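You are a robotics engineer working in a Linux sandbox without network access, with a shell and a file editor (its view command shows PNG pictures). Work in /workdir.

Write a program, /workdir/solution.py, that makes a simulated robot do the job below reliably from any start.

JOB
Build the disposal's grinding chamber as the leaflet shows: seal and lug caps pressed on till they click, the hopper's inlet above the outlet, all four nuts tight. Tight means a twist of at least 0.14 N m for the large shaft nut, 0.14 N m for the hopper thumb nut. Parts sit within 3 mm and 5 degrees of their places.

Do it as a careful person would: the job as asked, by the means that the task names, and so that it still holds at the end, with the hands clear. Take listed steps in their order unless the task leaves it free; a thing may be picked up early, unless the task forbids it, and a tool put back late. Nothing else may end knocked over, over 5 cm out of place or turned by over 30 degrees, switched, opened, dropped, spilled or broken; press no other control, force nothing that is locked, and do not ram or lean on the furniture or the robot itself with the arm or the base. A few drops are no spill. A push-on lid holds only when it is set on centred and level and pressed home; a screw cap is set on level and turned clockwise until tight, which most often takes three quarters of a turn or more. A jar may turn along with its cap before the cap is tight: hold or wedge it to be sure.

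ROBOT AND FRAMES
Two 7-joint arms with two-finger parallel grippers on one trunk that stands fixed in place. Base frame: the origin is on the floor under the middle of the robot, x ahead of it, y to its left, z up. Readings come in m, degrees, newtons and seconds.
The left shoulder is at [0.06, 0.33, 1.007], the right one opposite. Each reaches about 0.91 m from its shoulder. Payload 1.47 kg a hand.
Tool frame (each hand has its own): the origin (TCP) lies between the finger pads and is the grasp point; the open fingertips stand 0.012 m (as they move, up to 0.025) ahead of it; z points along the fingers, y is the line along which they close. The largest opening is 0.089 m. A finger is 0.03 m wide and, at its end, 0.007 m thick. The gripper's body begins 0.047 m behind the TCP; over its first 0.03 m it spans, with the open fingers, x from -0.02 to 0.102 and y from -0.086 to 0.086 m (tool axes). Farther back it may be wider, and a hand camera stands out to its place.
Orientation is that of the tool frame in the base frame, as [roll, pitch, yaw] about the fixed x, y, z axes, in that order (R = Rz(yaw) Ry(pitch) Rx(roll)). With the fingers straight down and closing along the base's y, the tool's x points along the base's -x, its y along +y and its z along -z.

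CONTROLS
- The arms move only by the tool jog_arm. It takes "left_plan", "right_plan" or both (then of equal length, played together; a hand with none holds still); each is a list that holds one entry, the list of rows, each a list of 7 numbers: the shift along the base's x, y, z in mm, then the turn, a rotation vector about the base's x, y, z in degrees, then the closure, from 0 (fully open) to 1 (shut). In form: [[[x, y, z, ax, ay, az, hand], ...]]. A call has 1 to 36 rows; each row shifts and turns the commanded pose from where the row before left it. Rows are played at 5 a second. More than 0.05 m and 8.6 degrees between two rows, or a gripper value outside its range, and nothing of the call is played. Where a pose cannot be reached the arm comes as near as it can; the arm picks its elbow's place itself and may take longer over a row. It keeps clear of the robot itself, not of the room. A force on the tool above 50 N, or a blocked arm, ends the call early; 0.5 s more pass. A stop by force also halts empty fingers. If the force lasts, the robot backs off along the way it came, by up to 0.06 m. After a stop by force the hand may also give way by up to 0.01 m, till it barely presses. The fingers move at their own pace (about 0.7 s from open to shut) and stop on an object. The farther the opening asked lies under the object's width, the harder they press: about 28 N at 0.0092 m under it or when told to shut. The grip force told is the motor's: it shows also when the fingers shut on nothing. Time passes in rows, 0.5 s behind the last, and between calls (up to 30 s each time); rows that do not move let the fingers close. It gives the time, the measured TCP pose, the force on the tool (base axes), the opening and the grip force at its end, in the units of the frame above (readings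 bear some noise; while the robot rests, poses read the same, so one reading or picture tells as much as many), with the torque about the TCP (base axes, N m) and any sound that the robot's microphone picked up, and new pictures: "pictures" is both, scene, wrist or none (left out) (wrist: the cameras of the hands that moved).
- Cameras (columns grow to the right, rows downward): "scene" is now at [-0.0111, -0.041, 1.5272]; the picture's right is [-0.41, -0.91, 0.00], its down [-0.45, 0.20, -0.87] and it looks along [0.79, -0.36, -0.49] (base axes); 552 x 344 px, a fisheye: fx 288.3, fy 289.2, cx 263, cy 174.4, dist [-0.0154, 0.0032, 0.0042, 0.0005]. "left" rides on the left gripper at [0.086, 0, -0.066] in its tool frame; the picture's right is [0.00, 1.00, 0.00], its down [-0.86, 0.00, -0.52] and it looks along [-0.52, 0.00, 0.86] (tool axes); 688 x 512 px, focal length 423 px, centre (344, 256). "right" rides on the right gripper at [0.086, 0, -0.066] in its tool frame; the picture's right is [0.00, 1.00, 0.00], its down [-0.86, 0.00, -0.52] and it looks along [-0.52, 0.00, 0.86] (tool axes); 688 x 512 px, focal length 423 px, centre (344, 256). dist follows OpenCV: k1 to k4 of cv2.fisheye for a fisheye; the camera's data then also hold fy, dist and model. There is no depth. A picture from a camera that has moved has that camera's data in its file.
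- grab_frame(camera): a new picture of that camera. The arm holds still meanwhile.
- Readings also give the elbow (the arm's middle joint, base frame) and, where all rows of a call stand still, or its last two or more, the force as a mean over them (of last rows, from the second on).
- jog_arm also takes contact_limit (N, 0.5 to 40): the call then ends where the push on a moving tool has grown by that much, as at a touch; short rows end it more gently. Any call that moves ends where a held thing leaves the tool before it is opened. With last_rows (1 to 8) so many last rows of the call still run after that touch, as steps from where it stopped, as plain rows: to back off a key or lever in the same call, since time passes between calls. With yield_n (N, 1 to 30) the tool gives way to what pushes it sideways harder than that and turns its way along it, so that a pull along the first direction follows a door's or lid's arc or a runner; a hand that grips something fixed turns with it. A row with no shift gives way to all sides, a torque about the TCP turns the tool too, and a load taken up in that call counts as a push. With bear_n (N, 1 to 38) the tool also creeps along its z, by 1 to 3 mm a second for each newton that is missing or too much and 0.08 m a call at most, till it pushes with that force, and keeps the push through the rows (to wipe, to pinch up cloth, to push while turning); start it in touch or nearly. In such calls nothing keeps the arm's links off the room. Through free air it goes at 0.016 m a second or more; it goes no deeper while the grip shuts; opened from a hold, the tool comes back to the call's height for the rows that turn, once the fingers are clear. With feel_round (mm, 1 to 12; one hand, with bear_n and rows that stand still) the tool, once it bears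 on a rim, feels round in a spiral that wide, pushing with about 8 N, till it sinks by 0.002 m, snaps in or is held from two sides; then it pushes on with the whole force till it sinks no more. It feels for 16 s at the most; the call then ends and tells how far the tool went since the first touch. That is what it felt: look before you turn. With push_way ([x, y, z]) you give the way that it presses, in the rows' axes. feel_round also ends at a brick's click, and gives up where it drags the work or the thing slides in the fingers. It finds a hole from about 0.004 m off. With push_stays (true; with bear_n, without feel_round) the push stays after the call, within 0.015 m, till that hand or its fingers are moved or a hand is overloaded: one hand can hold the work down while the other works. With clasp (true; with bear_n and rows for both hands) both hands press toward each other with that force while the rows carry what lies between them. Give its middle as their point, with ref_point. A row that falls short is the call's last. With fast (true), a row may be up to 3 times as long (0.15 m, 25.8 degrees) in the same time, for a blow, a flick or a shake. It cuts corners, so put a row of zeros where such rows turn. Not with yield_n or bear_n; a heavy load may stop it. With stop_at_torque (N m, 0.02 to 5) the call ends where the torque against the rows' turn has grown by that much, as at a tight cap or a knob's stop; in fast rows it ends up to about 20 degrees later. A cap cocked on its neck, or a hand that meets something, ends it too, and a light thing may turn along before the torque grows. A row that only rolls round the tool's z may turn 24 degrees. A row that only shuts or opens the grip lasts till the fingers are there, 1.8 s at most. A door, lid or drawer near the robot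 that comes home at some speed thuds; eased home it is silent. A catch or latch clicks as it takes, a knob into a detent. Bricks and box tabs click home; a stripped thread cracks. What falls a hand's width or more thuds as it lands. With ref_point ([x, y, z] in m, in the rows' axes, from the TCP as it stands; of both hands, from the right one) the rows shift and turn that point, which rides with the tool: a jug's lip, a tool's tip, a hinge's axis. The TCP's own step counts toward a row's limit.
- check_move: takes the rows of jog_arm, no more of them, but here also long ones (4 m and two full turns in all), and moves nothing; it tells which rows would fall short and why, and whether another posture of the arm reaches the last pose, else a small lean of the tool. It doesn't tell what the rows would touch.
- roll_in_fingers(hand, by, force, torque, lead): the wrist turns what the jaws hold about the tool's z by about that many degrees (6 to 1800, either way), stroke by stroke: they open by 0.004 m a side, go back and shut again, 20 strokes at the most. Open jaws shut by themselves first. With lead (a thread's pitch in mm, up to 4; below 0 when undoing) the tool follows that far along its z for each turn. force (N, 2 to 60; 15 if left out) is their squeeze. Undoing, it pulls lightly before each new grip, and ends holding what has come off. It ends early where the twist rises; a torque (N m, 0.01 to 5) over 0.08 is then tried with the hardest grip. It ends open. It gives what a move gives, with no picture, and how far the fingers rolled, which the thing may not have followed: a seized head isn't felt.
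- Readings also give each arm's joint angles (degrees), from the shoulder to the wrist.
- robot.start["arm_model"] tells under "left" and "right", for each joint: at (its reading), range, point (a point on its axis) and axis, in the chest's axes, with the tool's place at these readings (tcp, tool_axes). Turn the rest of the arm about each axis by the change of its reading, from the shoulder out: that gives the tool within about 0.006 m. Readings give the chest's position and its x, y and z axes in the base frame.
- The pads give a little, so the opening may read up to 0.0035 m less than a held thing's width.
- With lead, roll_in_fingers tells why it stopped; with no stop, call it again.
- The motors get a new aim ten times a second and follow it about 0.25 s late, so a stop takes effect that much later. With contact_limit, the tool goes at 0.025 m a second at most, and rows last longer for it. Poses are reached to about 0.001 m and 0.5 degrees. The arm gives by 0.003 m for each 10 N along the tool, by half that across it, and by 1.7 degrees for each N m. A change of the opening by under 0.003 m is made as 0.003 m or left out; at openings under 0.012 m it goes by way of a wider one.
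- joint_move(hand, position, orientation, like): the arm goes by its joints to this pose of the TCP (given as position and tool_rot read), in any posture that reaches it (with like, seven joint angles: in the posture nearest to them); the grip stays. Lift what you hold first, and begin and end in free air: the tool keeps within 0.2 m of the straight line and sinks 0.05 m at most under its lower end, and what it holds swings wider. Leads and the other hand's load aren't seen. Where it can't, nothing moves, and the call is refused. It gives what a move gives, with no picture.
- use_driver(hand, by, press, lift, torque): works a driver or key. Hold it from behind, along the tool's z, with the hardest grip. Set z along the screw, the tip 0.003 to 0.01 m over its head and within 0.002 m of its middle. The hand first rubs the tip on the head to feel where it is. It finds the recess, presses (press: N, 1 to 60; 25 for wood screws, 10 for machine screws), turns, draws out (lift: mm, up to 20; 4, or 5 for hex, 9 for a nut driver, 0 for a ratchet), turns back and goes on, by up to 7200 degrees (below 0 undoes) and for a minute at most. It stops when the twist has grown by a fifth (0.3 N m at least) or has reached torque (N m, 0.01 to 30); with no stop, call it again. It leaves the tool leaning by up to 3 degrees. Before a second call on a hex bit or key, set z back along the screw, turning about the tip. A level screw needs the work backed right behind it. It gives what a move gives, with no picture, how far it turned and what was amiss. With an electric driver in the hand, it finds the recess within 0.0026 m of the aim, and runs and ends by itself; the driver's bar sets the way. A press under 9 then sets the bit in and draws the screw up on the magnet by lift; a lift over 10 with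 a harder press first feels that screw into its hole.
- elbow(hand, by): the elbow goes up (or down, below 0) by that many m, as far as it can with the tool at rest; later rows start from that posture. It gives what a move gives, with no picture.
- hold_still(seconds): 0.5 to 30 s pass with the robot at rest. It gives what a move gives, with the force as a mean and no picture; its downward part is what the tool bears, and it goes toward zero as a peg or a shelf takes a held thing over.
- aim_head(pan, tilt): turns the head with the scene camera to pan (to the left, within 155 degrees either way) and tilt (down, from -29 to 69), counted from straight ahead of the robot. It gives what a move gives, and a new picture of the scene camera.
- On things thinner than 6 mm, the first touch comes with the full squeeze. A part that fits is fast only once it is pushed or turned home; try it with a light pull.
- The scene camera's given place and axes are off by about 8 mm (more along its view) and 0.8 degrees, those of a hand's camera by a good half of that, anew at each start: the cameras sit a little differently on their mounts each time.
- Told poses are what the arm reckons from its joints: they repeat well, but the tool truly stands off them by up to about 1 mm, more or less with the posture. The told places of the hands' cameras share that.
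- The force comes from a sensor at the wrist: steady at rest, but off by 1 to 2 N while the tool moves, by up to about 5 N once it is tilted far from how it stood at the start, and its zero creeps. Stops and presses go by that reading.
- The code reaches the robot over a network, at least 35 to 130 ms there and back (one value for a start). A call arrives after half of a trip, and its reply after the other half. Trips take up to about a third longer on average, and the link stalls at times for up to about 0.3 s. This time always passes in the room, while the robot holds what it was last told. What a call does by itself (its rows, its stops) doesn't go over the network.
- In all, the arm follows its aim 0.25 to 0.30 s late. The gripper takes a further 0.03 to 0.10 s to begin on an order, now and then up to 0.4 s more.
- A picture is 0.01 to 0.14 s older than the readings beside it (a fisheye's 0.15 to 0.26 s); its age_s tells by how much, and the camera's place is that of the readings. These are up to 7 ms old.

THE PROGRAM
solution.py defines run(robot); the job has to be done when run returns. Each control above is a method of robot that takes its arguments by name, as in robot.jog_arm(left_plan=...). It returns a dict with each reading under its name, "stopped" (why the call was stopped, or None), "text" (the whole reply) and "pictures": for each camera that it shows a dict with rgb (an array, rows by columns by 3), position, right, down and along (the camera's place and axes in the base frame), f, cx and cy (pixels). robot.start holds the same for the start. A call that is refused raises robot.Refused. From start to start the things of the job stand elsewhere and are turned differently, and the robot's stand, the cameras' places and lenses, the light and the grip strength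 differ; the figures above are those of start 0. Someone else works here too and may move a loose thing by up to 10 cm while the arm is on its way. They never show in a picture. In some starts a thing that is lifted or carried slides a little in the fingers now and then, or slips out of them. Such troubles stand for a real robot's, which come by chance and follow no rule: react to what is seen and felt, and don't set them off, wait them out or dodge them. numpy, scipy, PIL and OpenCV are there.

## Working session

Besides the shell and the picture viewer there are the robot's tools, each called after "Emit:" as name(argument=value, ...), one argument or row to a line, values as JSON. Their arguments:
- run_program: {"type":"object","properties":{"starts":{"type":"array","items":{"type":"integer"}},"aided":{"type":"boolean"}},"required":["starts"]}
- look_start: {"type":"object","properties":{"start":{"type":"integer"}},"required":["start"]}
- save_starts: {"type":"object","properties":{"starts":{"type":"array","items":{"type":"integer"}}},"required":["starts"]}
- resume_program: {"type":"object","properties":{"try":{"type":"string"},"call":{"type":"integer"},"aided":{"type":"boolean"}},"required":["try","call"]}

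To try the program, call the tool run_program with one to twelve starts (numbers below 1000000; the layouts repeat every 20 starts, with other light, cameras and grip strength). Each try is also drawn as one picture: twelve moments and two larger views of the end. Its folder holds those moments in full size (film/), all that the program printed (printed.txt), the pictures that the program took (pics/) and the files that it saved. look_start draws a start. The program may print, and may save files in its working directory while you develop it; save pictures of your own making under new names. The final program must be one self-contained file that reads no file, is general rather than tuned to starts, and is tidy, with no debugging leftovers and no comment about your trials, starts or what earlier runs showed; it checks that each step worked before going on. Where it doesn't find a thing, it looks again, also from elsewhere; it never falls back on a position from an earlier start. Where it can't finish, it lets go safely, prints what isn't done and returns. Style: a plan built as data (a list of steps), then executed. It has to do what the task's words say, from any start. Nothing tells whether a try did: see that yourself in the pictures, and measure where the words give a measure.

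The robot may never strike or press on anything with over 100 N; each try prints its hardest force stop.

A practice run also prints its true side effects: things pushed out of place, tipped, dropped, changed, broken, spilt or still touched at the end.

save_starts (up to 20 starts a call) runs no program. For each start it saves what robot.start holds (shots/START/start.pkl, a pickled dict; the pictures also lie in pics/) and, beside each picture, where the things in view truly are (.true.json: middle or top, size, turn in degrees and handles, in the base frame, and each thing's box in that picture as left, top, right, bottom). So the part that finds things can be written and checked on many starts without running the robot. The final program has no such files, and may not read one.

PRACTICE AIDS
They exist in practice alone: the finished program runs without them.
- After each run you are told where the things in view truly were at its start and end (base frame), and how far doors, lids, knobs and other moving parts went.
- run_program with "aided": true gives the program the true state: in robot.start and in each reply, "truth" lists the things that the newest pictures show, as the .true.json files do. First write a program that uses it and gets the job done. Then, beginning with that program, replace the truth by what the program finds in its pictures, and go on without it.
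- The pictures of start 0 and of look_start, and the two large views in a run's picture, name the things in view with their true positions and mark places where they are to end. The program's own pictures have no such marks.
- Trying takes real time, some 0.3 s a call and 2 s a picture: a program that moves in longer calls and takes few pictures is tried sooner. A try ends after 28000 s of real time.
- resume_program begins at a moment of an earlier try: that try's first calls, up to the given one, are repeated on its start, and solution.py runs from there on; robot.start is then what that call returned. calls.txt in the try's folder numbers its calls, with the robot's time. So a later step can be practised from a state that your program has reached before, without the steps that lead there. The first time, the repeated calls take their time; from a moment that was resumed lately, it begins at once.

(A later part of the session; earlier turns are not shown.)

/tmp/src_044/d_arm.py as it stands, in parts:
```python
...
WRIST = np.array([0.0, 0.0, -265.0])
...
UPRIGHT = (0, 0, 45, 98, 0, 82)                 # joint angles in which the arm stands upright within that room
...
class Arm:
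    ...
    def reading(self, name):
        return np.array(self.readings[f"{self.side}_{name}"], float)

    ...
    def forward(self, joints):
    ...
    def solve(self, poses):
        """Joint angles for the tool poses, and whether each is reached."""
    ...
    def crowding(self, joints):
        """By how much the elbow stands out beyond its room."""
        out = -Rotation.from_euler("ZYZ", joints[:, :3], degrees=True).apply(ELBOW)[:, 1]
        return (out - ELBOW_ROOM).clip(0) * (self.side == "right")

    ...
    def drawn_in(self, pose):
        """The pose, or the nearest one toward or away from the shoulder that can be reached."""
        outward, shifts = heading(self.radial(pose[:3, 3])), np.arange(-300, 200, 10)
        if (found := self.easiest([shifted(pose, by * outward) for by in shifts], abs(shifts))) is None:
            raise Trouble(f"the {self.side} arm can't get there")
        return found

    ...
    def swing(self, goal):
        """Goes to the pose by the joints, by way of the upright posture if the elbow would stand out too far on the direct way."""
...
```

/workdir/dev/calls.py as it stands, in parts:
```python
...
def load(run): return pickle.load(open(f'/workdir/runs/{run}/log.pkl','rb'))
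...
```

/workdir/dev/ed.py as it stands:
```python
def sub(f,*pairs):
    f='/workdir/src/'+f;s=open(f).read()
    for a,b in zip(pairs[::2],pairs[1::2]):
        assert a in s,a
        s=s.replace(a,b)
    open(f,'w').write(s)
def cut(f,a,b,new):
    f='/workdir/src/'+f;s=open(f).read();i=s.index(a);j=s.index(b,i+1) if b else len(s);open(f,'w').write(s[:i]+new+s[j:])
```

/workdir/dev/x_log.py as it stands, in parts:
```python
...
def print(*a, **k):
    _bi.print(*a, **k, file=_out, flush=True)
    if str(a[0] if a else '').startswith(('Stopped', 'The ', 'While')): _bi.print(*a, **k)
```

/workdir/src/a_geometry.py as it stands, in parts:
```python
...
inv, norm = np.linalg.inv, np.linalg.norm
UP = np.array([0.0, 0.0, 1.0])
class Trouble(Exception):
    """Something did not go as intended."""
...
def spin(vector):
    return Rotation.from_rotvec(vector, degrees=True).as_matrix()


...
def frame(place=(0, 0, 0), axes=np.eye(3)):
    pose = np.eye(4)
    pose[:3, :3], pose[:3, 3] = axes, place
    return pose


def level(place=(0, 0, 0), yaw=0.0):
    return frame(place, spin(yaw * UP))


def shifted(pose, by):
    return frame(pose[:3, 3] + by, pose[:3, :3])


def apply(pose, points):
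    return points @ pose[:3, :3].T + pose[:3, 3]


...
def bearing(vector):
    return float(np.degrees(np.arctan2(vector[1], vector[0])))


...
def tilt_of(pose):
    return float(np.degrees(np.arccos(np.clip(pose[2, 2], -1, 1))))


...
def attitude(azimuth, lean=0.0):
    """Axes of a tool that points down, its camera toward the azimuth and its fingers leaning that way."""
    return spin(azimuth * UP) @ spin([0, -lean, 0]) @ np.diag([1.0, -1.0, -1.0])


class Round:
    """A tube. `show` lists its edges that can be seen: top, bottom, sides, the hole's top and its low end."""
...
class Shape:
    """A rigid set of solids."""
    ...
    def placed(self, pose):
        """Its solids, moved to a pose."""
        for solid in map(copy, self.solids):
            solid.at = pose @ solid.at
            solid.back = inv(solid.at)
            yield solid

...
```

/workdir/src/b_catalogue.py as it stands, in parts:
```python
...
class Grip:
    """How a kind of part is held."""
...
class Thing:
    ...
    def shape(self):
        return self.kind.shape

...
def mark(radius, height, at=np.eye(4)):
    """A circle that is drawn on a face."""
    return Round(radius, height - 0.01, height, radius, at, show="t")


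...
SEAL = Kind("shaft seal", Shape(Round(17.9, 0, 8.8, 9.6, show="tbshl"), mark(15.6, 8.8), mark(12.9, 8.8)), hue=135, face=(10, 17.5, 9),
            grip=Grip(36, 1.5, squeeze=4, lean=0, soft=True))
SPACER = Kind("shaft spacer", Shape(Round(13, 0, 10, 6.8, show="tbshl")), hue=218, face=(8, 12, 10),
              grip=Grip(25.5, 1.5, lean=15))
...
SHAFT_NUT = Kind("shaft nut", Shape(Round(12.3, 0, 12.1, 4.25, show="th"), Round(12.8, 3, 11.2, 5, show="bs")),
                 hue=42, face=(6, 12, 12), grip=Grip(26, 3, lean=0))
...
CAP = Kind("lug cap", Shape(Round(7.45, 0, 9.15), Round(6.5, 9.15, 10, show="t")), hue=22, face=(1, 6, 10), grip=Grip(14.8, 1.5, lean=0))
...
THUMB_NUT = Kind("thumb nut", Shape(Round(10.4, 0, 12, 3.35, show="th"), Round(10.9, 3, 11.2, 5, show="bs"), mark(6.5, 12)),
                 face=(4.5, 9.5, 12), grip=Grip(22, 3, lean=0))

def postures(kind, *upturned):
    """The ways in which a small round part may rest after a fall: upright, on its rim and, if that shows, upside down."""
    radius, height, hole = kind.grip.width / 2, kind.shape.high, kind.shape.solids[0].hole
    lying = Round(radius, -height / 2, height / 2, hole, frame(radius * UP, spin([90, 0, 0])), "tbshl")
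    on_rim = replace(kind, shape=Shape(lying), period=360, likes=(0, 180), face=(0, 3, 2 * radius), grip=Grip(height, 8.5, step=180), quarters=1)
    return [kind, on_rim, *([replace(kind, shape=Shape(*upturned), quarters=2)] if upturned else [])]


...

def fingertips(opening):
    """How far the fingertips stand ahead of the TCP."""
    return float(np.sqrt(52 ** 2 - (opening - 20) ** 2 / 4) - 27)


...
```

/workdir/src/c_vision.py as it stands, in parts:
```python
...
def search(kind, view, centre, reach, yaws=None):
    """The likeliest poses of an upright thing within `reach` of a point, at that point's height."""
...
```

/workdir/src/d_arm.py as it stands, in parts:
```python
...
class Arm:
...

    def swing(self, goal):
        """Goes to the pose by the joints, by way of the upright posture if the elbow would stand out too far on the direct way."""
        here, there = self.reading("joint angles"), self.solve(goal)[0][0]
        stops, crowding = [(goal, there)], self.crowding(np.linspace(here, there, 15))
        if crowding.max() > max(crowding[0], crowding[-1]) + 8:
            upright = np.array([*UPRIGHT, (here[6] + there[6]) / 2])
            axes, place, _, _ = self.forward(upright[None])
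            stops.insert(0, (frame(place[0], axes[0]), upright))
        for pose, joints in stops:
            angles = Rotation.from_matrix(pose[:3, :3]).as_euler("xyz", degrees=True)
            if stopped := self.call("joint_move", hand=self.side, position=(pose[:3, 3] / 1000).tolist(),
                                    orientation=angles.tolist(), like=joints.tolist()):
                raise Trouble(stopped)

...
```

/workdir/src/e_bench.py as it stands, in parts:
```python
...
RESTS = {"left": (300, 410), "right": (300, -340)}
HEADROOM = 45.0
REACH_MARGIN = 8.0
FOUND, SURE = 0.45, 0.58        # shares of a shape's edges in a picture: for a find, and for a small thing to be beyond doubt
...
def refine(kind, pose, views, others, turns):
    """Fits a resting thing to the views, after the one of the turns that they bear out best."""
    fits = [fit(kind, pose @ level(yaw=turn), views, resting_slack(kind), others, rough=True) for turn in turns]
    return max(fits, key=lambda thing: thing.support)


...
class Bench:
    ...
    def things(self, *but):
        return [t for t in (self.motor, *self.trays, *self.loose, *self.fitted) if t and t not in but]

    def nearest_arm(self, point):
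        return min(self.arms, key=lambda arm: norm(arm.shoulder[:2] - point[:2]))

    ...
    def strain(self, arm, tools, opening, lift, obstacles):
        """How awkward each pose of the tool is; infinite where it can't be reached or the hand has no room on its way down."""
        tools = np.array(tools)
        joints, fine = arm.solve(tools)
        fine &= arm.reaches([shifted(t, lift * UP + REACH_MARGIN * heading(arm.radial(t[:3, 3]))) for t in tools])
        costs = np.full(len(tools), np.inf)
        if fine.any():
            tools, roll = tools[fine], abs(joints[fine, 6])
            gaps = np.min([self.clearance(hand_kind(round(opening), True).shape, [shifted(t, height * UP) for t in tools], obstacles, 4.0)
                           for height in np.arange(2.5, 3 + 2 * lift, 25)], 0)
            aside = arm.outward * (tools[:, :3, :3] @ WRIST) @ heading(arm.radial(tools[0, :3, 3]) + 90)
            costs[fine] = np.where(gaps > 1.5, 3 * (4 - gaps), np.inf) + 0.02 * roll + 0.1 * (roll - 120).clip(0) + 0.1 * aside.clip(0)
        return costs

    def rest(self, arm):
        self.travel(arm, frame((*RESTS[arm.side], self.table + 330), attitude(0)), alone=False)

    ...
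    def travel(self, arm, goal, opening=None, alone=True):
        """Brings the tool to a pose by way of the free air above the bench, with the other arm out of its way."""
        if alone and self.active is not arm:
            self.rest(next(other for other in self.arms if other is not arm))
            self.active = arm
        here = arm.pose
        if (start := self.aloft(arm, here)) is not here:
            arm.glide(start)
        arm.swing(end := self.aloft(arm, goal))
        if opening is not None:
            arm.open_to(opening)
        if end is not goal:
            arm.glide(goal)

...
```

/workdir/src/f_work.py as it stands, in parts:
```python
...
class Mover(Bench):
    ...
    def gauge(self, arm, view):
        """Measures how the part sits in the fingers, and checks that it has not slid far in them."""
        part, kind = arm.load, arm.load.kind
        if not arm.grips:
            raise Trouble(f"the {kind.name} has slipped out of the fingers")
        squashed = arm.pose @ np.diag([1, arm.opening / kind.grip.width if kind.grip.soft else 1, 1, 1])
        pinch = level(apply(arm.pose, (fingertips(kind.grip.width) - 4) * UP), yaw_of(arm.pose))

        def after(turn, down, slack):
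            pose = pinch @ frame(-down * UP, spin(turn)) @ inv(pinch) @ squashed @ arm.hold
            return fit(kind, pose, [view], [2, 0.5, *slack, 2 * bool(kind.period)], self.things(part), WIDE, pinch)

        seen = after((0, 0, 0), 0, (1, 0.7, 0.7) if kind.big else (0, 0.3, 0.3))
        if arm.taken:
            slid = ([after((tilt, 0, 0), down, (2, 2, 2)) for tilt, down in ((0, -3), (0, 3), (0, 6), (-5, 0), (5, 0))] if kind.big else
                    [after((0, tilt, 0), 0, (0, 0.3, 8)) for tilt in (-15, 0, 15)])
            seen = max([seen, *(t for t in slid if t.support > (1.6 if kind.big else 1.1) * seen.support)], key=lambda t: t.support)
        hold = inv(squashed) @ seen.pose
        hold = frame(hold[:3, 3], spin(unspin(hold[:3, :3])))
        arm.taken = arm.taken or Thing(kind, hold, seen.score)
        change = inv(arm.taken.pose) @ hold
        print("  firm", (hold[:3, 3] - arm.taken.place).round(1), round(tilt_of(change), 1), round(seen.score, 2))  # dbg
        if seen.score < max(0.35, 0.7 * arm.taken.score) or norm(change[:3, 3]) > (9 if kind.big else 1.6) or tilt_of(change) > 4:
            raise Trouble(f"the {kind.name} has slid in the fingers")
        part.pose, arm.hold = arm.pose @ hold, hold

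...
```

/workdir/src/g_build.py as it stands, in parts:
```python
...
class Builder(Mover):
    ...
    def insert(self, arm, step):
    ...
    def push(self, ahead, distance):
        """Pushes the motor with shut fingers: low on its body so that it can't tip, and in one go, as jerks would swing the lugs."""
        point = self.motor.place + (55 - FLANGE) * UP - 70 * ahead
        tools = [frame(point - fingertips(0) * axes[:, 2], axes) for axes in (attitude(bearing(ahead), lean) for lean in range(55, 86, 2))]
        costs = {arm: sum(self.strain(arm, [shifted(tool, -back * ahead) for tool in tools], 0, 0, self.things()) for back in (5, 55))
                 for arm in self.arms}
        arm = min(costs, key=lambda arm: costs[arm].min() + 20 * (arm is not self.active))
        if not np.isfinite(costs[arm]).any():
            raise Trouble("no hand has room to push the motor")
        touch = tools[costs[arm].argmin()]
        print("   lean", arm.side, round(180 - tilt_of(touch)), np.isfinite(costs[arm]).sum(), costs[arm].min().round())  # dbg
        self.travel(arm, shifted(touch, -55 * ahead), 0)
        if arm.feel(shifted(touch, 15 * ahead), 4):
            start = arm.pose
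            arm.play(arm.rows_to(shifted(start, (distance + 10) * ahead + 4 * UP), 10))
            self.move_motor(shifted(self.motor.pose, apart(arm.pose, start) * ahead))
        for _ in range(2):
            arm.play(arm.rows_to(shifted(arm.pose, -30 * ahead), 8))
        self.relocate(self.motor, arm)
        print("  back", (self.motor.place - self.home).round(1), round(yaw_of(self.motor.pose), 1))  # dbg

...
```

```bash
cd /workdir; sed -n 262,284p src/e_bench.py; cd dev; cat x_tip.py; cat res.py; cat x_log.py; cat mock.py; cat tipm.py; cat calls.py; cat lib.py; cat crop.py
```

```text
        """The motor with all that is fitted to it, as one kind of thing."""
        solids = [solid for thing in (self.motor, *self.fitted) for solid in thing.shape.placed(inv(self.motor.pose) @ thing.pose)]
        return Kind(MOTOR.name, Shape(*solids), period=360, likes=MOTOR.likes)

    def relocate(self, thing, arm=None):
        """Finds a thing anew, first where it was and then farther off, and returns the view that shows it."""
        is_motor, place = thing is self.motor, self.settled(thing.kind, thing.pose)[:3, 3]
        kinds = [self.assembly()] if is_motor else POSTURES.get(thing.kind.name, [thing.kind])
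        arm = arm or min(self.arms, key=lambda arm: (not arm.calibrated, norm(arm.shoulder - place)))
        others = self.things(thing, *(self.fitted if is_motor else ()))
        for turn, ahead, inward in SEARCH_VIEWS:
            centre = place + (ahead, -arm.outward * inward, 0)
            view = self.overlook(arm, centre, 330 if is_motor else 410, turn * arm.outward)
            for find in self.detect(kinds * 2, view, centre, 150, others)[:3]:
                print("  search", turn, ahead, inward, find.kind.quarters, (find.place - place).round(), round(find.score, 2))  # dbg
                if find.kind.big or (find := self.inspect(arm, find, kinds, others)):
                    if is_motor:
                        self.move_motor(find.pose)
                    else:
                        thing.kind, thing.pose = find.kind, find.pose
                    return view
        raise Trouble(f"the {thing.kind.name} was not found")


def _views(b, part, arm, tag):
    for turn, lean, dist in ((0, 25, 410), (0, 0, 165), (-70, 0, 165), (60, 0, 165)):
        b.travel(arm, arm.vantage(part.place, turn, lean, dist), 40)
        arm.look()
        print('VIEW', tag, part.kind.name, b.robot.n, part.place.round(1))
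def _tiptest(b, name):
    part = min((t for t in b.loose if t.kind.name == name), key=lambda t: apart(t.pose, b.motor.pose)); P = POSTURES[name]
    part.kind = replace(P[0], quarters=2)
    try:
        b.tip(part)
        yaw = bearing(part.pose[:3, 2]) + 90      # the yaw of the lying kind with the true top
        b.relocate(part)
        print('FOUND', part.kind.quarters, round(wrap(yaw_of(part.pose) - yaw)), part.place.round(1))
        _views(b, part, b.active, 1)
        if part.kind.quarters == 1:
            part.pose = level(part.place, yaw + 180 + wrap(yaw_of(part.pose) - yaw, 180))
            b.tip(part)
            b.relocate(part)
            print('FOUND', part.kind.quarters, part.place.round(1))
            _views(b, part, b.active, 2)
    except Trouble as e:
        print('While', repr(e)); b.free_hand(b.active)
def _run2(robot):
    b = Builder(robot)
    for name in _TESTS: _tiptest(b, name)
    b.clear_hands()
_run = _run2
"""res.py RUN STEP: builds solution.py to resume at that step; prints the call"""
import sys,pickle,os,numpy as np
run,k=sys.argv[1],int(sys.argv[2]);L=pickle.load(open(f'/workdir/runs/{run}/log.pkl','rb'))
if len(sys.argv)>3:
    e=[e for e in L if e['n']==int(sys.argv[3]) and 'state' in e][0];s=dict(e['state']);s['mounts']=[(np.eye(4),False),(s['mount'],True)];s['home']=s['things'][0][1][:3,3]
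else: e=[e for e in L if e['name']=='step' and e['step']==k][0];s=e['saved']
d=dict(step=k,things=[(n,p.tolist(),l,f) for n,p,l,f in s['things']],mounts=[(m.tolist(),c) for m,c in s['mounts']],home=None if s['home'] is None else s['home'].tolist())
os.system('python3 /workdir/dev/build.py /workdir/dev/x_log.py')
open('/workdir/solution.py','a').write(f'_RESUME = {d!r}\n');print('call',e['n'],'(+ the earlier offset, if that try was resumed itself)')
import pickle as _pk, traceback as _tb
_LOG, _B = [], []
def _state(b): return dict(things=[(t.kind.name, t.pose.copy(), any(t is a.load for a in b.arms), t in b.fitted) for t in b.things()], mounts=[(a.mount.copy(), a.calibrated) for a in b.arms], home=b.home)
class _Logged:
    def __init__(s, r): s.r = r; s.start = r.start; s.Refused = r.Refused; s.n = 0; _LOG.append(dict(name='start', n=0, reply=s.slim(r.start)))
    def slim(s, o): return {**o, 'pictures': {k: {a: b for a, b in p.items() if a != 'rgb'} for k, p in (o.get('pictures') or {}).items()}}
    def __getattr__(s, name):
        def f(**k):
            s.n += 1
            e = dict(name=name, n=s.n, args=k); _LOG.append(e)
            o = getattr(s.r, name)(**k); e['reply'] = s.slim(o)
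            if name == 'grab_frame' and _B:
                b = _B[0]; arm = b.arms[k['camera'] == 'right']
                e['state'] = dict(_state(b), mount=arm.mount.copy(), hold=arm.hold.copy(), tool=arm.pose, opening=arm.opening, where=[f.name for f in _tb.extract_stack()[-6:-2]])
            return o
        return f
_RESUME = None
_init = Builder.__init__
def _i(s, r):
    _init(s, r); _B[:] = [s]
    if _RESUME:
        s.main = s.arms[1]
        K = {k.name: k for k in globals().values() if isinstance(k, Kind)}
        for n, p, _, fitted in _RESUME['things']:
            t = Thing(K[n], np.array(p))
            if t.kind is MOTOR: s.motor = t
            else: (s.fitted if fitted else s.loose if t.kind.grip else s.trays).append(t)
        for a, (m, c) in zip(s.arms, _RESUME['mounts']): a.mount, a.calibrated = np.array(m), c
        s.home = None if _RESUME['home'] is None else np.array(_RESUME['home'])
Builder.__init__ = _i
_carry = Builder.carry_out
def _c(b, step):
    k = [s is step for s in PLAN].index(True)
    if _RESUME and k < _RESUME['step']: return
    _LOG.append(dict(name='step', n=b.robot.n, step=k, saved=_state(b)))
    print(f'#{k}@{b.robot.n}', end=' ')
    _carry(b, step)
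Builder.carry_out = _c
_run = run
def run(robot):
    try: _run(_Logged(robot))
    finally: _pk.dump(_LOG, open('log.pkl', 'wb'))
import builtins as _bi
_out = open('out.txt', 'w')
def print(*a, **k):
    _bi.print(*a, **k, file=_out, flush=True)
    if str(a[0] if a else '').startswith(('Stopped', 'The ', 'While')): _bi.print(*a, **k)
"""kinematic dry run of the whole plan with perfect vision"""
import lib
from lib import *
from lay import things
NAMES={'compact disposal motor':MOTOR,'shaft spacer':SPACER,'flywheel':FLYWHEEL,'swivel lug':LUG,'grind ring':RING,'body gasket':GASKET,'hopper':HOPPER,'shaft seal':SEAL,'large shaft nut':SHAFT_NUT,'lug cap':CAP,'hopper thumb nut':THUMB_NUT}
OFF={MOTOR:(0,1.5),HOPPER:(0,8.4),LUG:(3.5,0)}
def world(s):
    out=[]
    for n,L in things(s).items():
        for t in L:
            if n in NAMES:
                k=NAMES[n];z=861 if k is MOTOR else t['foot_top_z'][0]*1000
                out.append(Thing(k,level((t['centre'][0]*1000,t['centre'][1]*1000,z),t['yaw'])@level(-np.r_[OFF.get(k,(0,0)),0])))
    seal=[t for t in out if t.kind is SEAL][0];gas=[t for t in out if t.kind is GASKET][0]
    out+=[Thing(PARTS_TRAY,seal.pose@level((85,117,-4))),Thing(HOPPER_TRAY,gas.pose@level(-RACK))]
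    return out
class Robot:
    class Refused(Exception): pass
    def __init__(s,n):
        s.start=pickle.load(open(f'/workdir/shots/{n}/start.pkl','rb'));s.o=dict(s.start);s.calls=0;s.b=None;s.worst=(99,'')
    def house(s,arm,Q):
        _,_,ax,pv=arm.forward(Q);H=pv[:,3]-190*ax[:,3];y=np.where(H[:,2]>1100,H[:,1],0);i=y.argmin();s.ey=min(getattr(s,'ey',0),y[i])
        if y[i]<-float(os.environ.get('H',999)) and len(Q)>1: P('\n  HOUSE',H[i].round(),i,Q[0].round(),Q[-1].round(),arm.forward(Q[[0,-1]])[1].round().tolist(),end='')
    def put(s,h,T,like=None):
        arm=s.b.arms[h=='right'];q,ok=arm.solve(T)
        if not ok[0] and abs(q[0,6])<ROLL_LIMIT-1: print('   UNREACHABLE',h,T[:3,3],q[0].round())
        if like is not None: q=np.array([like])
        if h=='right': s.house(arm,q)
        s.o=dict(s.o);s.o[h+'_position']=T[:3,3]/1000;s.o[h+'_tool_rot']=Rotation.from_matrix(T[:3,:3]).as_euler('xyz',degrees=True);s.o[h+'_joint angles']=q[0];s.o['text']='heard: snap';s.calls+=1;s.o['stopped']=None;return s.o
    def joint_move(s,hand,position,orientation,like):
        arm=s.b.arms[hand=='right'];q0=arm.reading('joint angles');R,p,_,_=arm.forward(q0+np.linspace(0,1,25)[:,None]*(np.array(like)-q0));Ts=np.array([frame(b,a) for a,b in zip(R,p)])
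        if hand=='right': s.house(arm,q0+np.linspace(0,1,25)[:,None]*(np.array(like)-q0));s.ups=getattr(s,'ups',0)+(like[1]==0)
        if s.b.motor:
            g=s.b.clearance(hand_kind(round(arm.opening),True).shape,Ts,s.b.things(arm.load),60).min()
            if arm.load: g=min(g,s.b.clearance(arm.load.shape,Ts@arm.hold,s.b.things(arm.load),60).min())
            if g<20: print('   LOW SWING',hand,round(g),Ts[0,:3,3].round(),Ts[-1,:3,3].round())
        return s.put(hand,frame(np.array(position)*1000,Rotation.from_euler('xyz',orientation,degrees=True).as_matrix()),like)
    def jog_arm(s,left_plan=None,right_plan=None,**k):
        h='left' if left_plan else 'right';rows=(left_plan or right_plan)[0];arm=s.b.arms[h=='right'];T=arm.pose;assert len(rows)<=36;Ts=[]
        for r in rows: T=frame(T[:3,3]+r[:3],spin(r[3:6])@T[:3,:3]);Ts.append(T)
        if s.b.motor and 'contact_limit' not in k and norm(rows[0][:3])>13:
            g=s.b.clearance(hand_kind(round(arm.opening),True).shape,Ts[1:] or Ts,s.b.things(arm.load),60).min()
            if arm.load: g=min(g,s.b.clearance(arm.load.shape,np.array(Ts)@arm.hold,s.b.things(arm.load),60).min())
            if g<2: print('   CLOSE GLIDE',h,round(g),Ts[0][:3,3],T[:3,3])
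        s.put(h,T);w=(1-rows[-1][6])*89
        near=[t for t in s.b.loose if apart(t.pose,T)<t.kind.grip.offset+15 and T[2,3]<t.place[2]+t.shape.high+22+10*('stop_at_torque' in k)]
        s.o[h+'_opening']=max([w]+[t.kind.grip.width for t in near[:1]])/1000
        s.o[h+'_moment']=[0,0,.25*(rows[0][5]==-3)]
        if 'stop_at_torque' in k: s.o['stopped']='torque'
        if 'contact_limit' in k and arm.load and rows[0][2]<-1 and s.b.cur.blind and apart(arm.load.pose,s.b.motor.pose)<100: s.put(h,shifted(T,(3+s.b.cur.rests-1-s.b.cur.drop)*UP))
        if 'contact_limit' in k and abs(rows[0][2])<.1: s.o['stopped']='touch'
        return s.o
    def hold_still(s,seconds): s.calls+=1;return s.o
class Dry(Builder):
    def track(s,*a): return True
    def spot(s,*a): return True
    def examine(s,t,*a): return t
    def gauge(s,*a): pass
    def relocate(s,t,arm=None): s.overlook(arm,t.place,330)
    def locate(s,arm,step): s.part.pose=s.seat(step);return True
    def shut(s,arm,grip): arm.open_to(grip.width-grip.squeeze)
    def calibrate(s,arm,t): arm.calibrated=True;print('   CALIBRATE',arm.side)
Arm.look=lambda s:None;Arm.grips=property(lambda s:True)
import builtins;P=builtins.print
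def quiet(*a,**k):
    t=str(a[0]) if a else ''
    if t.startswith('PICK'): P(a[1].split()[-1]+':%s%d/%d'%(a[2][0],a[6],a[4]),end=' ')
    elif t.startswith(' stroke'): P('~%d'%a[1],end=' ')
    elif t.startswith(('   ','DRAW','While','RETURN')): P(*a,end='; ')
builtins.print=quiet
def fuzz(n):
    g=np.random.default_rng(n);W=world(0);m=[t for t in W if t.kind is MOTOR][0];pt,ht=W[-2:];U=g.uniform
    mode=n//1000
    c=np.array([U(430,460) if g.random()<.15 else U(610,740),U(-150,20),861]);c[1]=U(-40,10) if c[0]<500 else c[1]
    a=U(-60,85)
    new={pt:level((c[0]+a,c[1]-U(265,330),740),-90+U(-7,7)),ht:level((c[0]+np.clip(a+U(-15,55),-10,90),c[1]+U(257,295),740),-90+U(-7,7))}
    for t in W[:-2]:
        if t is m: t.pose=level(c,U(-180,180))
        else: tr=ht if t.kind in(GASKET,HOPPER) else pt;t.pose=new[tr]@inv(tr.pose)@t.pose
    for t in new: t.pose=new[t]
    if mode>1:
        ang=(-1 if mode==2 else 1)*U(35,50);T=level((0,0,0),ang)@level((U(660,720)-c[0],U(-40,40)-c[1],0))
        for t in W: t.pose=T@t.pose
    return W
for n in map(int,sys.argv[1:]):
    r=Robot(n%20 if n<1000 else 0);b=r.b=Dry(r);W=world(n) if n<1000 else fuzz(n);b.motor=[t for t in W if t.kind is MOTOR][0];b.trays=W[-2:];b.loose=[t for t in W if t.kind.grip]
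    b.main=b.nearest_arm(b.motor.place+145*heading(bearing(b.motor.place)-90));b.main.calibrated=True
    for t in b.trays: b.nearest_arm(t.place).calibrated=True
    t=time.time();P('\n==',n,b.motor.place[:2].round(),round(yaw_of(b.motor.pose)),*[(t.place-b.motor.place)[:2].round() for t in b.trays],end=' ')
    try:
        for step in PLAN[3:]: b.cur=step;step.do(b)
    except Trouble as e: P('TROUBLE',step,e)
    except Exception: import traceback; P(traceback.format_exc())
    P(round(time.time()-t),'s','elbow',round(r.ey),'ups',r.ups,flush=True)
import sys
sys.argv,args=sys.argv[:1],sys.argv[1:]
exec(open('mock.py').read())
def q2(*a,**k):
    if str(a[0]).startswith(('TIP','   ')): P(*a,end=' ')
for n in map(int,args):
  for stage in (0,1):
    builtins.print=lambda *a,**k:None
    r=Robot(n%20);b=r.b=Dry(r);W=world(n);b.motor=[t for t in W if t.kind is MOTOR][0];b.trays=W[-2:];b.loose=[t for t in W if t.kind.grip];b.cur=PLAN[5]
    b.main=b.arms[1];b.arms[0].calibrated=b.arms[1].calibrated=True
    try: b.draw_motor()
    except Exception: pass
    builtins.print=q2;r.ey=0
    if stage: b.fitted=[Thing(HOPPER,shifted(b.motor.pose,8*UP))];b.loose=[t for t in b.loose if t.kind is THUMB_NUT]
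    part=[t for t in b.loose if t.kind is (THUMB_NUT if stage else SEAL)][0];t=time.time();part.kind=POSTURES[part.kind.name][2-stage]
    P(n,end=' ')
    try: b.tip(part);P('elbow',round(r.ey),round(time.time()-t,1))
    except Trouble as e: P(n,e)
from lib import *
def load(run): return pickle.load(open(f'/workdir/runs/{run}/log.pkl','rb'))
def show(L,a=0,b=9999):
    for e in L:
        if not a<=e["n"]<=b or "reply" not in e or e['n']==0: continue
        k=e['args'];o=e['reply'];h='left' if 'left_plan' in k or k.get('hand')=='left' or k.get('camera')=='left' else 'right'
        if e['name'] in('hold_still','grab_frame'): continue
        rows=k.get(h+'_plan',[[]])[0];T=Rotation.from_euler('xyz',o[h+'_tool_rot'],degrees=True).as_matrix()
        print(e['n'],'%.0f'%o['clock'],e['name'][:5],h[0],len(rows) or '',np.sum(rows,0)[:6].round(1) if rows else '',{a:b for a,b in k.items() if a in('contact_limit','bear_n','feel_round')} or '','->',(1000*np.array(o[h+'_position'])).round(1),'az%.0f'%bearing(T[:,0]),'w%.1f'%(1000*o[h+'_opening']),'F',np.array(o[h+'_force']),'M%.2f'%o[h+'_moment'][2],(o['stopped'] or '')[:110],*[l for l in o['text'].splitlines() if 'heard' in l])
KINDS={k.name:k for k in (MOTOR,PARTS_TRAY,HOPPER_TRAY,SEAL,SPACER,FLYWHEEL,SHAFT_NUT,LUG,CAP,RING,GASKET,HOPPER,THUMB_NUT)}
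def looks(run,keep=lambda e:True):
    """(entry, view, things, load) for each picture"""
    L=load(run);files=sorted(glob.glob(f'/workdir/runs/{run}/pics/*_[lr]*.png'))[2:];out=[]
    E=[e for e in L if 'state' in e];files=sorted(glob.glob(f'/workdir/runs/{run}/pics/*_[lr]*.png'))[-len(E):]
    for e,f in zip(E,files):
        if not keep(e): continue
        s=e['state'];v=view(f,s['mount']);v.hand=Thing(hand_kind(round(s['opening'])),s['tool'])
        T=[Thing(KINDS[n],p) for n,p,_,_ in s['things']];ld=[t for t,x in zip(T,s['things']) if x[2]]
        out.append((e,v,T,ld[0] if ld else None))
    return out
if __name__=='__main__': show(load(sys.argv[1]),*map(int,sys.argv[2:]))
import sys,glob,json,pickle,time,os
src=''.join(open(f).read() for f in sorted(glob.glob('/workdir/src/[a-z]_*.py')))
exec(compile(src,'solution.py','exec'))
from PIL import Image,ImageDraw
np.set_printoptions(precision=2,suppress=True,linewidth=180)
def pic(f):
    j=json.load(open(f.replace('.png','.json')));j['rgb']=cv2.imread(f)[...,::-1].copy();return j
CAM=frame((86,0,-66),Rotation.from_matrix(np.array([[0,1,0],[-.855,0,-.5185],[-.5185,0,.855]]).T).as_matrix())
def view(f,mount=np.eye(4),w=None):
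    v=View(pic(f),mount);v.name=f
    if 'scene' not in f:
        v.tool=v.told@inv(CAM)
        if w is not None: v.hand=Thing(hand_kind(w),v.tool)
    return v
def mnt(c): return frame(c[:3],spin(c[3:]))
R1=mnt([2.36,.5,6.1,-.32,.03,-.12]);L1=mnt([4.6,1.9,-3.5,-.22,-.46,.28])
def overlay(v,things,s=3,others=(),rough=True,crop=True,size=600,gamma=.7):
    im=cv2.resize(((v.rgb/255.)**gamma*255).astype(np.uint8),None,fx=s,fy=s,interpolation=cv2.INTER_CUBIC);U=[]
    for t in things:
        P,W=t.shape.edges(apply(inv(t.pose),v.eye),rough);P=apply(t.pose,P);W=W@t.pose[:3,:3].T;k=v.shows(P,[o for o in (*others,*things) if o is not t])
        if not k.any(): continue
        n,f,c=v.nearest_edges(P[k],W[k],1);uv=v.project(P[k]);U.append(uv)
        for p,o,w in zip(uv,norm(f-uv,axis=1),c): cv2.circle(im,tuple(np.round(((p+.5)*s-.5)*16).astype(int)),18,(0,255,0) if o<.8 and w>.4 else (255,0,255),-1,cv2.LINE_AA,4)
    im=Image.fromarray(im)
    if crop and U:
        uv=np.concatenate(U);c=(uv.max(0)+uv.min(0))/2*s;h=(uv.max(0)-uv.min(0)).max()*s/2+8*s
        im=im.crop((c[0]-h,c[1]-h,c[0]+h,c[1]+h)).resize((size,size),Image.LANCZOS)
    else: im=im.resize((size,int(size*im.height/im.width)),Image.LANCZOS)
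    ImageDraw.Draw(im).text((3,3),'/'.join(getattr(v,'name','').split('/')[-3::2]),fill=(255,255,0));return im
def sheet(ims,cols=3,out='/tmp/m.png'):
    w=max(i.width for i in ims);h=max(i.height for i in ims);M=Image.new('RGB',(w*cols,h*((len(ims)+cols-1)//cols)))
    for k,i in enumerate(ims): M.paste(i,((k%cols)*w,(k//cols)*h))
    M.save(out)
def desc(t): return '%-11s %s yaw %6.1f tilt %4.1f score %.2f'%(t.kind.name,t.place,yaw_of(t.pose),tilt_of(t.pose),t.score)
def tune(build,x,widths=(4,3,3,2,2,1.5,1,1),free=None):
    """build(x)->[(shape,pose,view,others)]; fits the numbers in x"""
    x=dict(x);free=free or list(x)
    def pts(x,keep=None):
        out=[]
        for n,(sh,T,v,oth) in enumerate(build(x)):
            eye=apply(inv(T),v.eye);E=[(apply(s.at,p),w@s.at[:3,:3].T) for s in sh.solids for p,w in s.edges(apply(s.back,eye))]
            P,W=(np.concatenate(c) for c in zip(*E));out.append((P,W,sh,T,v,oth,eye))
        return out
    for w in widths:
        M=[]
        for P,W,sh,T,v,oth,eye in pts(x):
            k=~sh.hides(P,eye)&v.shows(apply(T,P),oth);M.append((k,*v.nearest_edges(apply(T,P[k]),W[k]@T[:3,:3].T,w)))
        def res(x):
            return np.concatenate([((o[4].project(apply(o[3],o[0][m[0]]))-m[2])*m[1]).sum(1) for o,m in zip(pts(x),M)])
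        r=res(x);J=[]
        for k in free:
            try: J.append((res({**x,k:x[k]+1e-4})-r)/1e-4)
            except IndexError: J.append((r-res({**x,k:x[k]-1e-4}))/1e-4)
        J=np.array(J).T;w0=np.concatenate([m[3] for m in M]);dx=np.zeros(len(free))
        for it in range(5):
            ww=w0/(1+((r+J@dx)/(.6*w))**2);dx=-np.linalg.solve((J.T*ww)@J+1e-1*np.eye(len(free)),(J.T*ww)@r)
        for k,d in zip(free,dx): x[k]+=d
    print({k:round(float(v),2) for k,v in x.items()},round(np.mean((abs(r+J@dx)<1)*w0),2));return x
"""crop.py RUN x y z half calls... : crops round a point"""
from calls import *
run=sys.argv[1];p=np.array(list(map(float,sys.argv[2:5])));H=float(sys.argv[5]);ns=list(map(int,sys.argv[6:]));ims=[]
for e,v,T,ld in looks(run,lambda e:e['n'] in ns):
    uv=v.project(p);h=H*423/norm(v.eye-p)
    im=Image.fromarray(((v.rgb/255.)**.7*255).astype(np.uint8)).crop((uv[0]-h,uv[1]-h,uv[0]+h,uv[1]+h)).resize((330,330),Image.LANCZOS)
    d=ImageDraw.Draw(im);d.text((3,3),f"{e['n']} d{norm(v.eye-p):.0f}",fill=(255,255,0));ims.append(im)
sheet(ims,4,'/tmp/m.png')
```

```bash
cd /workdir/dev; tail -12 ../runs/044_start157/out.txt | cut -c1-400; python3 calls.py 044_start157 706 725 | cut -c1-260; grep -h "refused" ../runs/04[5-7]*/out.txt | cut -c1-400; cat ed.py
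```

```text
   lean left 59 15 6.0
While pushing the motor back to its place: joint_move was refused: it found no way there; nothing moved.
  search 0 0 0 (array([ 0.,  1., -1.]), 0.66)
RETURN [69.8 50.   0. ] 86.7
   lean left 59 15 6.0
While pushing the motor back to its place: joint_move was refused: it found no way there; nothing moved.
  search 0 0 0 (array([-0., -0., -0.]), 0.66)
RETURN [69.8 50.1  0. ] 86.7
   lean left 59 15 6.0
While pushing the motor back to its place: joint_move was refused: it found no way there; nothing moved.
Stopped while pushing the motor back to its place: it went wrong too often.
Not done: pushing the motor back to its place; clearing the hands.
706 1492 jog_a r 1 [ 0.  0.  0.  0.  0. -3.]  -> [664.6  -8.7 902.9] az88 w21.1 F [-0.9 -0.1  0.8] M0.16 
707 1493 jog_a r 1 [ 0.  0.  0.  0.  0. -3.]  -> [664.5  -8.7 902.9] az85 w21.1 F [-0.1 -0.1  0.6] M0.18 
708 1494 jog_a r 1 [ 0.  0.  0.  0.  0. -3.]  -> [664.6  -8.6 902.9] az82 w21.1 F [0.6 0.  0.2] M0.24 
709 1495 jog_a r 1 [0. 0. 0. 0. 0. 0.]  -> [664.5  -8.6 902.8] az82 w30.5 F [-0.1  0.3  0.3] M-0.01 
710 1496 jog_a r 6 [ 0.  0. 30.  0.  0.  0.]  -> [664.   -9.1 932.7] az82 w30.5 F [-0.2  0.3  0. ] M-0.01 
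713 1500 jog_a r 6 [-26.5 -14.1 110.9   0.    0.    0. ]  -> [ 637.7  -22.5 1043.2] az82 w30.5 F [0.  0.1 0.2] M0.00 
714 1503 joint r    -> [ 398.     7.7 1082.2] az87 w30.5 F [0.1 0.  0.5] M0.00 
715 1505 joint r    -> [ 299.3 -340.3 1069.1] az-0 w30.5 F [-0.2  0.5  0.7] M-0.01 
718 1507 jog_a l 1 [0. 0. 0. 0. 0. 0.]  -> [ 300.2  409.7 1069.6] az-0 w88.8 F [ 0.4  0.2 -0.4] M-0.01 
719 1508 jog_a l 1 [0. 0. 0. 0. 0. 0.] {'contact_limit': 9} -> [ 300.2  409.7 1069.6] az-0 w88.8 F [ 0.5  0.3 -0.2] M-0.02 
720 1508 joint l    -> [ 300.2  409.7 1069.6] az-0 w88.8 F [ 0.5  0.1 -0.3] M-0.01 
721 1511 joint r    -> [ 571.3 -105.8 1094. ] az24 w30.5 F [0.2 0.2 0.4] M-0.03 
724 1538 joint r    -> [ 299.8 -340.9 1067.9] az-0 w30.5 F [0.2 0.3 0.7] M-0.01 
While Trouble('joint_move was refused: it found no way there; nothing moved')
While Trouble('joint_move was refused: it found no way there; nothing moved')
def sub(f,*pairs):
    f='/workdir/src/'+f;s=open(f).read()
    for a,b in zip(pairs[::2],pairs[1::2]):
        assert a in s,a
        s=s.replace(a,b)
    open(f,'w').write(s)
def cut(f,a,b,new):
    f='/workdir/src/'+f;s=open(f).read();i=s.index(a);j=s.index(b,i+1) if b else len(s);open(f,'w').write(s[:i]+new+s[j:])
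```

```bash
cd /workdir/dev; cat > t20.py <<'E'
from calls import *
import glob
# all push-backs so far: goal, wrist, and whether accepted
for run in sorted(glob.glob('/workdir/runs/0[34]*')):
    try: L=load(run.split('/')[-1])
    except Exception: continue
    st=[e for e in L if e['name']=='step' and e['step']==19]
    if not st: continue
    for e in L:
        if e['n']>st[0]['n'] and e['name']=='joint_move':
            k=e['args'];T=frame(1000*np.array(k['position']),Rotation.from_euler('xyz',k['orientation'],degrees=True).as_matrix())
            if 180-tilt_of(T)>54 :
                w=apply(T,WRIST)
                print(run.split('/')[-1],e['n'],k['hand'],T[:3,3].round(),'az',round(bearing(T[:3,2])),'lean',round(180-tilt_of(T)),'wrist',w.round(),np.round(k['like']),'reply' in e)
E
python3 t20.py
```

```text
035_start60 661 left [ 482. -146. 1039.] az 5 lean 59 wrist [ 256. -164. 1175.] [ 63.  16.   0. 101. -69.  58. 105.] True
035_start62 654 left [ 444.  -72. 1038.] az 19 lean 59 wrist [ 229. -145. 1174.] [ 66.   9.   0. 110. -64.  72. 113.] True
035_start63 620 right [ 476. -139. 1043.] az 20 lean 61 wrist [ 258. -217. 1172.] [ -6. -30.  20. 161. -38. -19.  41.] True
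035_start64 712 right [ 502. -152. 1043.] az 23 lean 61 wrist [ 289. -245. 1172.] [-15. -22.  20. 154. -57. -26.  50.] True
035_start69 657 right [ 483. -177. 1044.] az 15 lean 61 wrist [ 260. -239. 1172.] [-15. -31.  20. 160. -54. -20.  55.] True
035_start70 639 left [ 474. -124. 1038.] az 13 lean 59 wrist [ 253. -175. 1174.] [ 65.  17.   0. 100. -66.  66. 108.] True
035_start71 645 left [ 463.  -79. 1038.] az 18 lean 59 wrist [ 247. -149. 1174.] [ 64.  11.   0. 107. -65.  70. 112.] True
036_start69 3 right [ 483. -177. 1044.] az 15 lean 61 wrist [ 260. -239. 1172.] [-15. -31.  20. 160. -54. -20.  55.] True
037_start69 3 right [ 483. -177. 1044.] az 15 lean 61 wrist [ 260. -239. 1172.] [-15. -31.  20. 160. -54. -20.  55.] True
038_start104 715 right [ 497. -140. 1044.] az 20 lean 61 wrist [ 279. -218. 1172.] [ -4. -25.  20. 159. -27. -19.  31.] True
038_start109 695 right [ 482. -165. 1044.] az 13 lean 61 wrist [ 255. -216. 1173.] [  -4.  -27.   20.  139. -151.   -6.  159.] True
038_start112 694 right [ 516. -162. 1043.] az 26 lean 59 wrist [ 312. -262. 1179.] [   8.  -21.   20.  142.  109.    3. -102.] True
038_start113 658 left [ 458.  -70. 1037.] az 11 lean 59 wrist [ 236. -115. 1174.] [ 63.   6.   0. 115. -68.  62. 111.] True
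038_start114 676 right [ 443.  -77. 1045.] az 10 lean 57 wrist [ 225. -118. 1189.] [ 12. -31.  20. 151. -64.  11.  83.] True
038_start115 629 right [ 475.  -73. 1043.] az 3 lean 59 wrist [ 248.  -83. 1179.] [ 16. -22.  20. 143. -76.  23.  99.] True
038_start118 713 right [ 478. -128. 1044.] az -1 lean 57 wrist [ 256. -122. 1189.] [  8. -29.  20. 149. -66.  18.  89.] True
043_start137 645 right [ 462. -101. 1045.] az 17 lean 57 wrist [ 249. -164. 1189.] [  1. -32.  23. 156. -44.  -5.  56.] True
044_start120 644 right [ 483. -126. 1044.] az -2 lean 57 wrist [ 261. -119. 1188.] [  8. -27.  20. 147. -67.  19.  90.] True
044_start122 639 left [ 437.  -49. 1038.] az 13 lean 59 wrist [ 216. -100. 1174.] [ 64.   1.   0. 120. -68.  65. 112.] True
044_start129 659 left [ 481. -154. 1038.] az 10 lean 59 wrist [ 257. -195. 1174.] [ 65.  21.   0.  95. -66.  65. 106.] True
044_start157 716 left [ 496. -171. 1037.] az 36 lean 59 wrist [ 312. -304. 1174.] [ 68.  48.   0.  51. -57.  96. 105.] False
044_start157 725 left [ 496. -170. 1036.] az 36 lean 59 wrist [ 312. -302. 1172.] [ 68.  48.   0.  52. -57.  96. 106.] False
044_start157 734 left [ 496. -170. 1036.] az 36 lean 59 wrist [ 312. -303. 1172.] [ 68.  48.   0.  52. -57.  96. 106.] False
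```

```bash
cd /workdir/dev; cat > e1.py <<'E'
from ed import *
cut('d_arm.py','    def swing(self, goal):','        for pose, joints in stops:','''    def swing(self, goal):
        """Goes to the pose by the joints, with a stop between if the elbow would stand out or the tool sag on the direct way."""
        way = np.linspace(self.reading("joint angles"), self.solve(goal)[0][0], 15)
        (axes, places, _, _), crowding, stops = self.forward(way), self.crowding(way), [(goal, way[-1])]
        if crowding.max() > crowding[[0, -1]].max() + 8:
            upright = np.array([*UPRIGHT, way[7, 6]])
            axes, places, _, _ = self.forward(upright[None])
            stops.insert(0, (frame(places[0], axes[0]), upright))
        elif (sag := places[[0, -1], 2].min() - places[:, 2].min()) > 30:
            stops.insert(0, (self.drawn_in(frame(places[7] + sag * UP, axes[7])), way[7]))
''')
sub('e_bench.py','''        costs = np.full(len(tools), np.inf)
        if fine.any():
            tools, roll = tools[fine], abs(joints[fine, 6])
''','''        fine &= norm((tools @ [*WRIST, 1])[:, :2] - RESTS[self.other(arm).side], axis=1) > WRIST_ROOM
        costs = np.full(len(tools), np.inf)
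        if fine.any():
            tools, roll = tools[fine], abs(joints[fine, 6])
''','''HEADROOM = 45.0
''','''WRIST_ROOM = 165.0              # between a wrist and the other hand at rest
HEADROOM = 45.0
''','''    def nearest_arm(self, point):''','''    def other(self, arm):
        return next(other for other in self.arms if other is not arm)

    def nearest_arm(self, point):''','self.rest(next(other for other in self.arms if other is not arm))','self.rest(self.other(arm))')
sub('g_build.py','''        tools = [frame(point - fingertips(0) * axes[:, 2], axes) for axes in (attitude(bearing(ahead), lean) for lean in range(55, 86, 2))]
        costs = {arm: sum(self.strain(arm, [shifted(tool, -back * ahead) for tool in tools], 0, 0, self.things()) for back in (5, 55))
                 for arm in self.arms}
''','''        turns, leans = np.array([(turn, lean) for turn in range(-30, 31, 10) for lean in range(55, 86, 2)]).T
        tools = [frame(point - fingertips(0) * axes[:, 2], axes) for axes in map(attitude, bearing(ahead) + turns, leans)]
        costs = {arm: sum(self.strain(arm, [shifted(tool, -back * ahead) for tool in tools], 0, 0, self.things()) for back in (5, 55))
                 + abs(turns) for arm in self.arms}
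''','''np.isfinite(costs[arm]).sum(), costs[arm].min().round())''','''turns[costs[arm].argmin()], np.isfinite(costs[arm]).sum(), costs[arm].min().round())''')
sub('f_work.py','''            raise Trouble(f"the {kind.name} has slipped out of the fingers")
''','''            raise Trouble(f"the {kind.name} has slipped out of the fingers")
        if kind.quarters:                       # it is only being tipped, and will be looked for afterward
            return
''')
cut('b_catalogue.py','def postures(','def fingertips(','''def postures(kind, *solids, upturned=True):
    """The ways in which a small round part may rest after a fall: upright, on its rim and, if that shows, upside down.

    The solids are the part as it looks from any side.
    """
    def tumbled(quarters, middle):
        return Shape(*Shape(*solids).placed(frame(middle * UP, spin([90 * quarters, 0, 0])) @ frame(-height / 2 * UP)))

    radius, height = kind.grip.width / 2, kind.shape.high
    on_rim = replace(kind, shape=tumbled(1, radius), period=360, likes=(0, 180), face=(0, 3, 2 * radius),
                     grip=Grip(height, 8.5, step=180), quarters=1)
    return [kind, on_rim, *[replace(kind, shape=tumbled(2, height / 2), quarters=2)] * upturned]


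POSTURES = {kinds[0].name: kinds for kinds in (
    postures(SEAL, *SEAL.shape.solids, upturned=False),
    postures(SPACER, *SPACER.shape.solids, upturned=False),
    postures(SHAFT_NUT, Round(10.8, 0, 3, 4, show="bsl"), Round(12.8, 3, 11.2, 5, show="tbs"), Round(12.3, 11.2, 12.1, 4.25, show="th")),
    postures(CAP, Round(7.45, 0, 9.15, 3.4, show="tbsl"), Round(6.5, 9.15, 10, show="t")),
    postures(THUMB_NUT, Round(9.5, 0, 3, 3, show="bsl"), Round(10.9, 3, 11.2, 5, show="tbs"), Round(10.4, 11.2, 12, 3.35, show="th"), mark(6.5, 12)))}


''')
E
python3 e1.py
cat > t21.py <<'E'
from calls import *
def best(kind,v,p,others,reach=8):
    G=[refine(kind,q,[v],others,kind.likes) for q in search(kind,v,np.array(p,float),reach)]
    return max(G,key=lambda t:t.score) if G else Thing(kind,level(p))
cases=[('047_start120','shaft nut',(573.3,-461.6,744),(113,118,124,130)),('047_start120','lug cap',(611.9,-433.9,744),range(257,276)),
('046_start120','lug cap',(630.5,-451,744),range(83,95)),('046_start120','lug cap',None,range(140,152)),('038_start117','thumb nut',(727,-349,744),range(673,693)),('044_start123','thumb nut',None,(771,792))]
import glob;print(glob.glob('/workdir/runs/04[5-7]*'))
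for r in glob.glob('/workdir/runs/04[5-7]*'): os.system(f'grep -h "VIEW\|FOUND" {r}/out.txt')
os.system('grep -h "search" /workdir/runs/044_start123/out.txt')
E
python3 t21.py
```

```text
FOUND 1 180 [ 573.3 -461.6  743.5]
VIEW 1 shaft nut 113 [ 573.3 -461.6  743.5]
VIEW 1 shaft nut 118 [ 573.3 -461.6  743.5]
VIEW 1 shaft nut 124 [ 573.3 -461.6  743.5]
VIEW 1 shaft nut 130 [ 573.3 -461.6  743.5]
FOUND 1 -3 [ 611.9 -433.9  743.5]
VIEW 1 lug cap 257 [ 611.9 -433.9  743.5]
VIEW 1 lug cap 263 [ 611.9 -433.9  743.5]
VIEW 1 lug cap 269 [ 611.9 -433.9  743.5]
VIEW 1 lug cap 275 [ 611.9 -433.9  743.5]
VIEW 1 lug cap 83 [ 630.3 -451.7  743.4]
VIEW 1 lug cap 88 [ 630.3 -451.7  743.4]
VIEW 1 lug cap 94 [ 630.3 -451.7  743.4]
VIEW 2 lug cap 140 [ 630.7 -450.5  743.5]
VIEW 2 lug cap 145 [ 630.7 -450.5  743.5]
VIEW 2 lug cap 151 [ 630.7 -450.5  743.5]
VIEW 1 shaft spacer 243 [566.6 104.5 743.6]
VIEW 1 shaft spacer 248 [566.6 104.5 743.6]
VIEW 1 shaft spacer 254 [566.6 104.5 743.6]
VIEW 2 shaft spacer 300 [566.1  71.2 743.5]
VIEW 2 shaft spacer 305 [566.1  71.2 743.5]
VIEW 2 shaft spacer 311 [566.1  71.2 743.5]
VIEW 2 thumb nut 47 [ 625.5 -421.   743.2]
VIEW 2 thumb nut 52 [ 625.5 -421.   743.2]
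VIEW 2 thumb nut 58 [ 625.5 -421.   743.2]
VIEW 2 thumb nut 64 [ 625.5 -421.   743.2]
VIEW 2 thumb nut 70 [ 625.5 -421.   743.2]
VIEW 2 lug cap 105 [ 644.9 -328.1  743.2]
VIEW 2 lug cap 111 [ 644.9 -328.1  743.2]
VIEW 2 lug cap 117 [ 644.9 -328.1  743.2]
VIEW 2 lug cap 123 [ 644.9 -328.1  743.2]
VIEW 2 lug cap 129 [ 644.9 -328.1  743.2]
VIEW 2 shaft nut 168 [ 569.4 -457.7  743.2]
VIEW 2 shaft nut 174 [ 569.4 -457.7  743.2]
VIEW 2 shaft nut 180 [ 569.4 -457.7  743.2]
VIEW 2 shaft nut 186 [ 569.4 -457.7  743.2]
VIEW 2 shaft nut 192 [ 569.4 -457.7  743.2]
VIEW 2 shaft seal 219 [ 556.6 -343.2  743.5]
VIEW 2 shaft seal 224 [ 556.6 -343.2  743.5]
VIEW 2 shaft seal 230 [ 556.6 -343.2  743.5]
VIEW 2 shaft seal 236 [ 556.6 -343.2  743.5]
VIEW 2 shaft seal 242 [ 556.6 -343.2  743.5]
VIEW 2 shaft spacer 275 [ 648.4 -357.9  743.2]
VIEW 2 shaft spacer 281 [ 648.4 -357.9  743.2]
VIEW 2 shaft spacer 287 [ 648.4 -357.9  743.2]
VIEW 2 shaft spacer 293 [ 648.4 -357.9  743.2]
VIEW 2 shaft spacer 299 [ 648.4 -357.9  743.2]
#1@25   search 0 0 0 (array([45.,  2., -1.]), 0.87)
#2@37   search 0 0 0 (array([15., -5., -3.]), 0.85)
  search 0 0 0 (array([-84.,  42.,   7.]), 0.91)
  search 0 0 0 (array([ 2., -0.,  1.]), 0.89)
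  search 0 0 0 (array([ 0., -1.,  0.]), 0.84)
  search 0 0 0 (array([ 0.,  1., -0.]), 0.9)
  search 0 0 0 (array([-0.,  0., -0.]), 0.83)
  search 0 0 0 (array([ 0.,  0., -0.]), 0.92)
  search 0 0 0 (array([-0., -0., -0.]), 0.81)
  search 0 0 0 (array([-0., -1., -0.]), 0.99)
  search 0 0 0 (array([-0., -0., -0.]), 0.82)
  search 0 0 0 (array([-0., -0., -0.]), 0.99)
  search 0 0 0 (array([-0., -0.,  0.]), 0.81)
  search 0 0 0 (array([-109.,    7.,   -4.]), 0.72)
  search 0 0 0 (array([-0., -0.,  0.]), 0.81)
  search 0 0 0 (array([-91., 143.,   0.]), 0.78)
  search 0 0 0 (array([-0., -0., -0.]), 0.82)
  search 0 0 0 (array([-128.,  100.,   -0.]), 0.69)
  search 0 0 0 (array([-1., -1.,  0.]), 0.8)
  search 0 0 0 (array([-28.,  14.,  -0.]), 0.5)
  search 45 0 0 (array([-110.,  138.,    0.]), 0.73)
  search 0 0 0 (array([-0., -0., -0.]), 0.8)
  search 0 0 0 None
['/workdir/runs/047_start120', '/workdir/runs/046_start120', '/workdir/runs/045_start120']/workdir/dev/t21.py:8: SyntaxWarning: invalid escape sequence '\|'
  for r in glob.glob('/workdir/runs/04[5-7]*'): os.system(f'grep -h "VIEW\|FOUND" {r}/out.txt')
```

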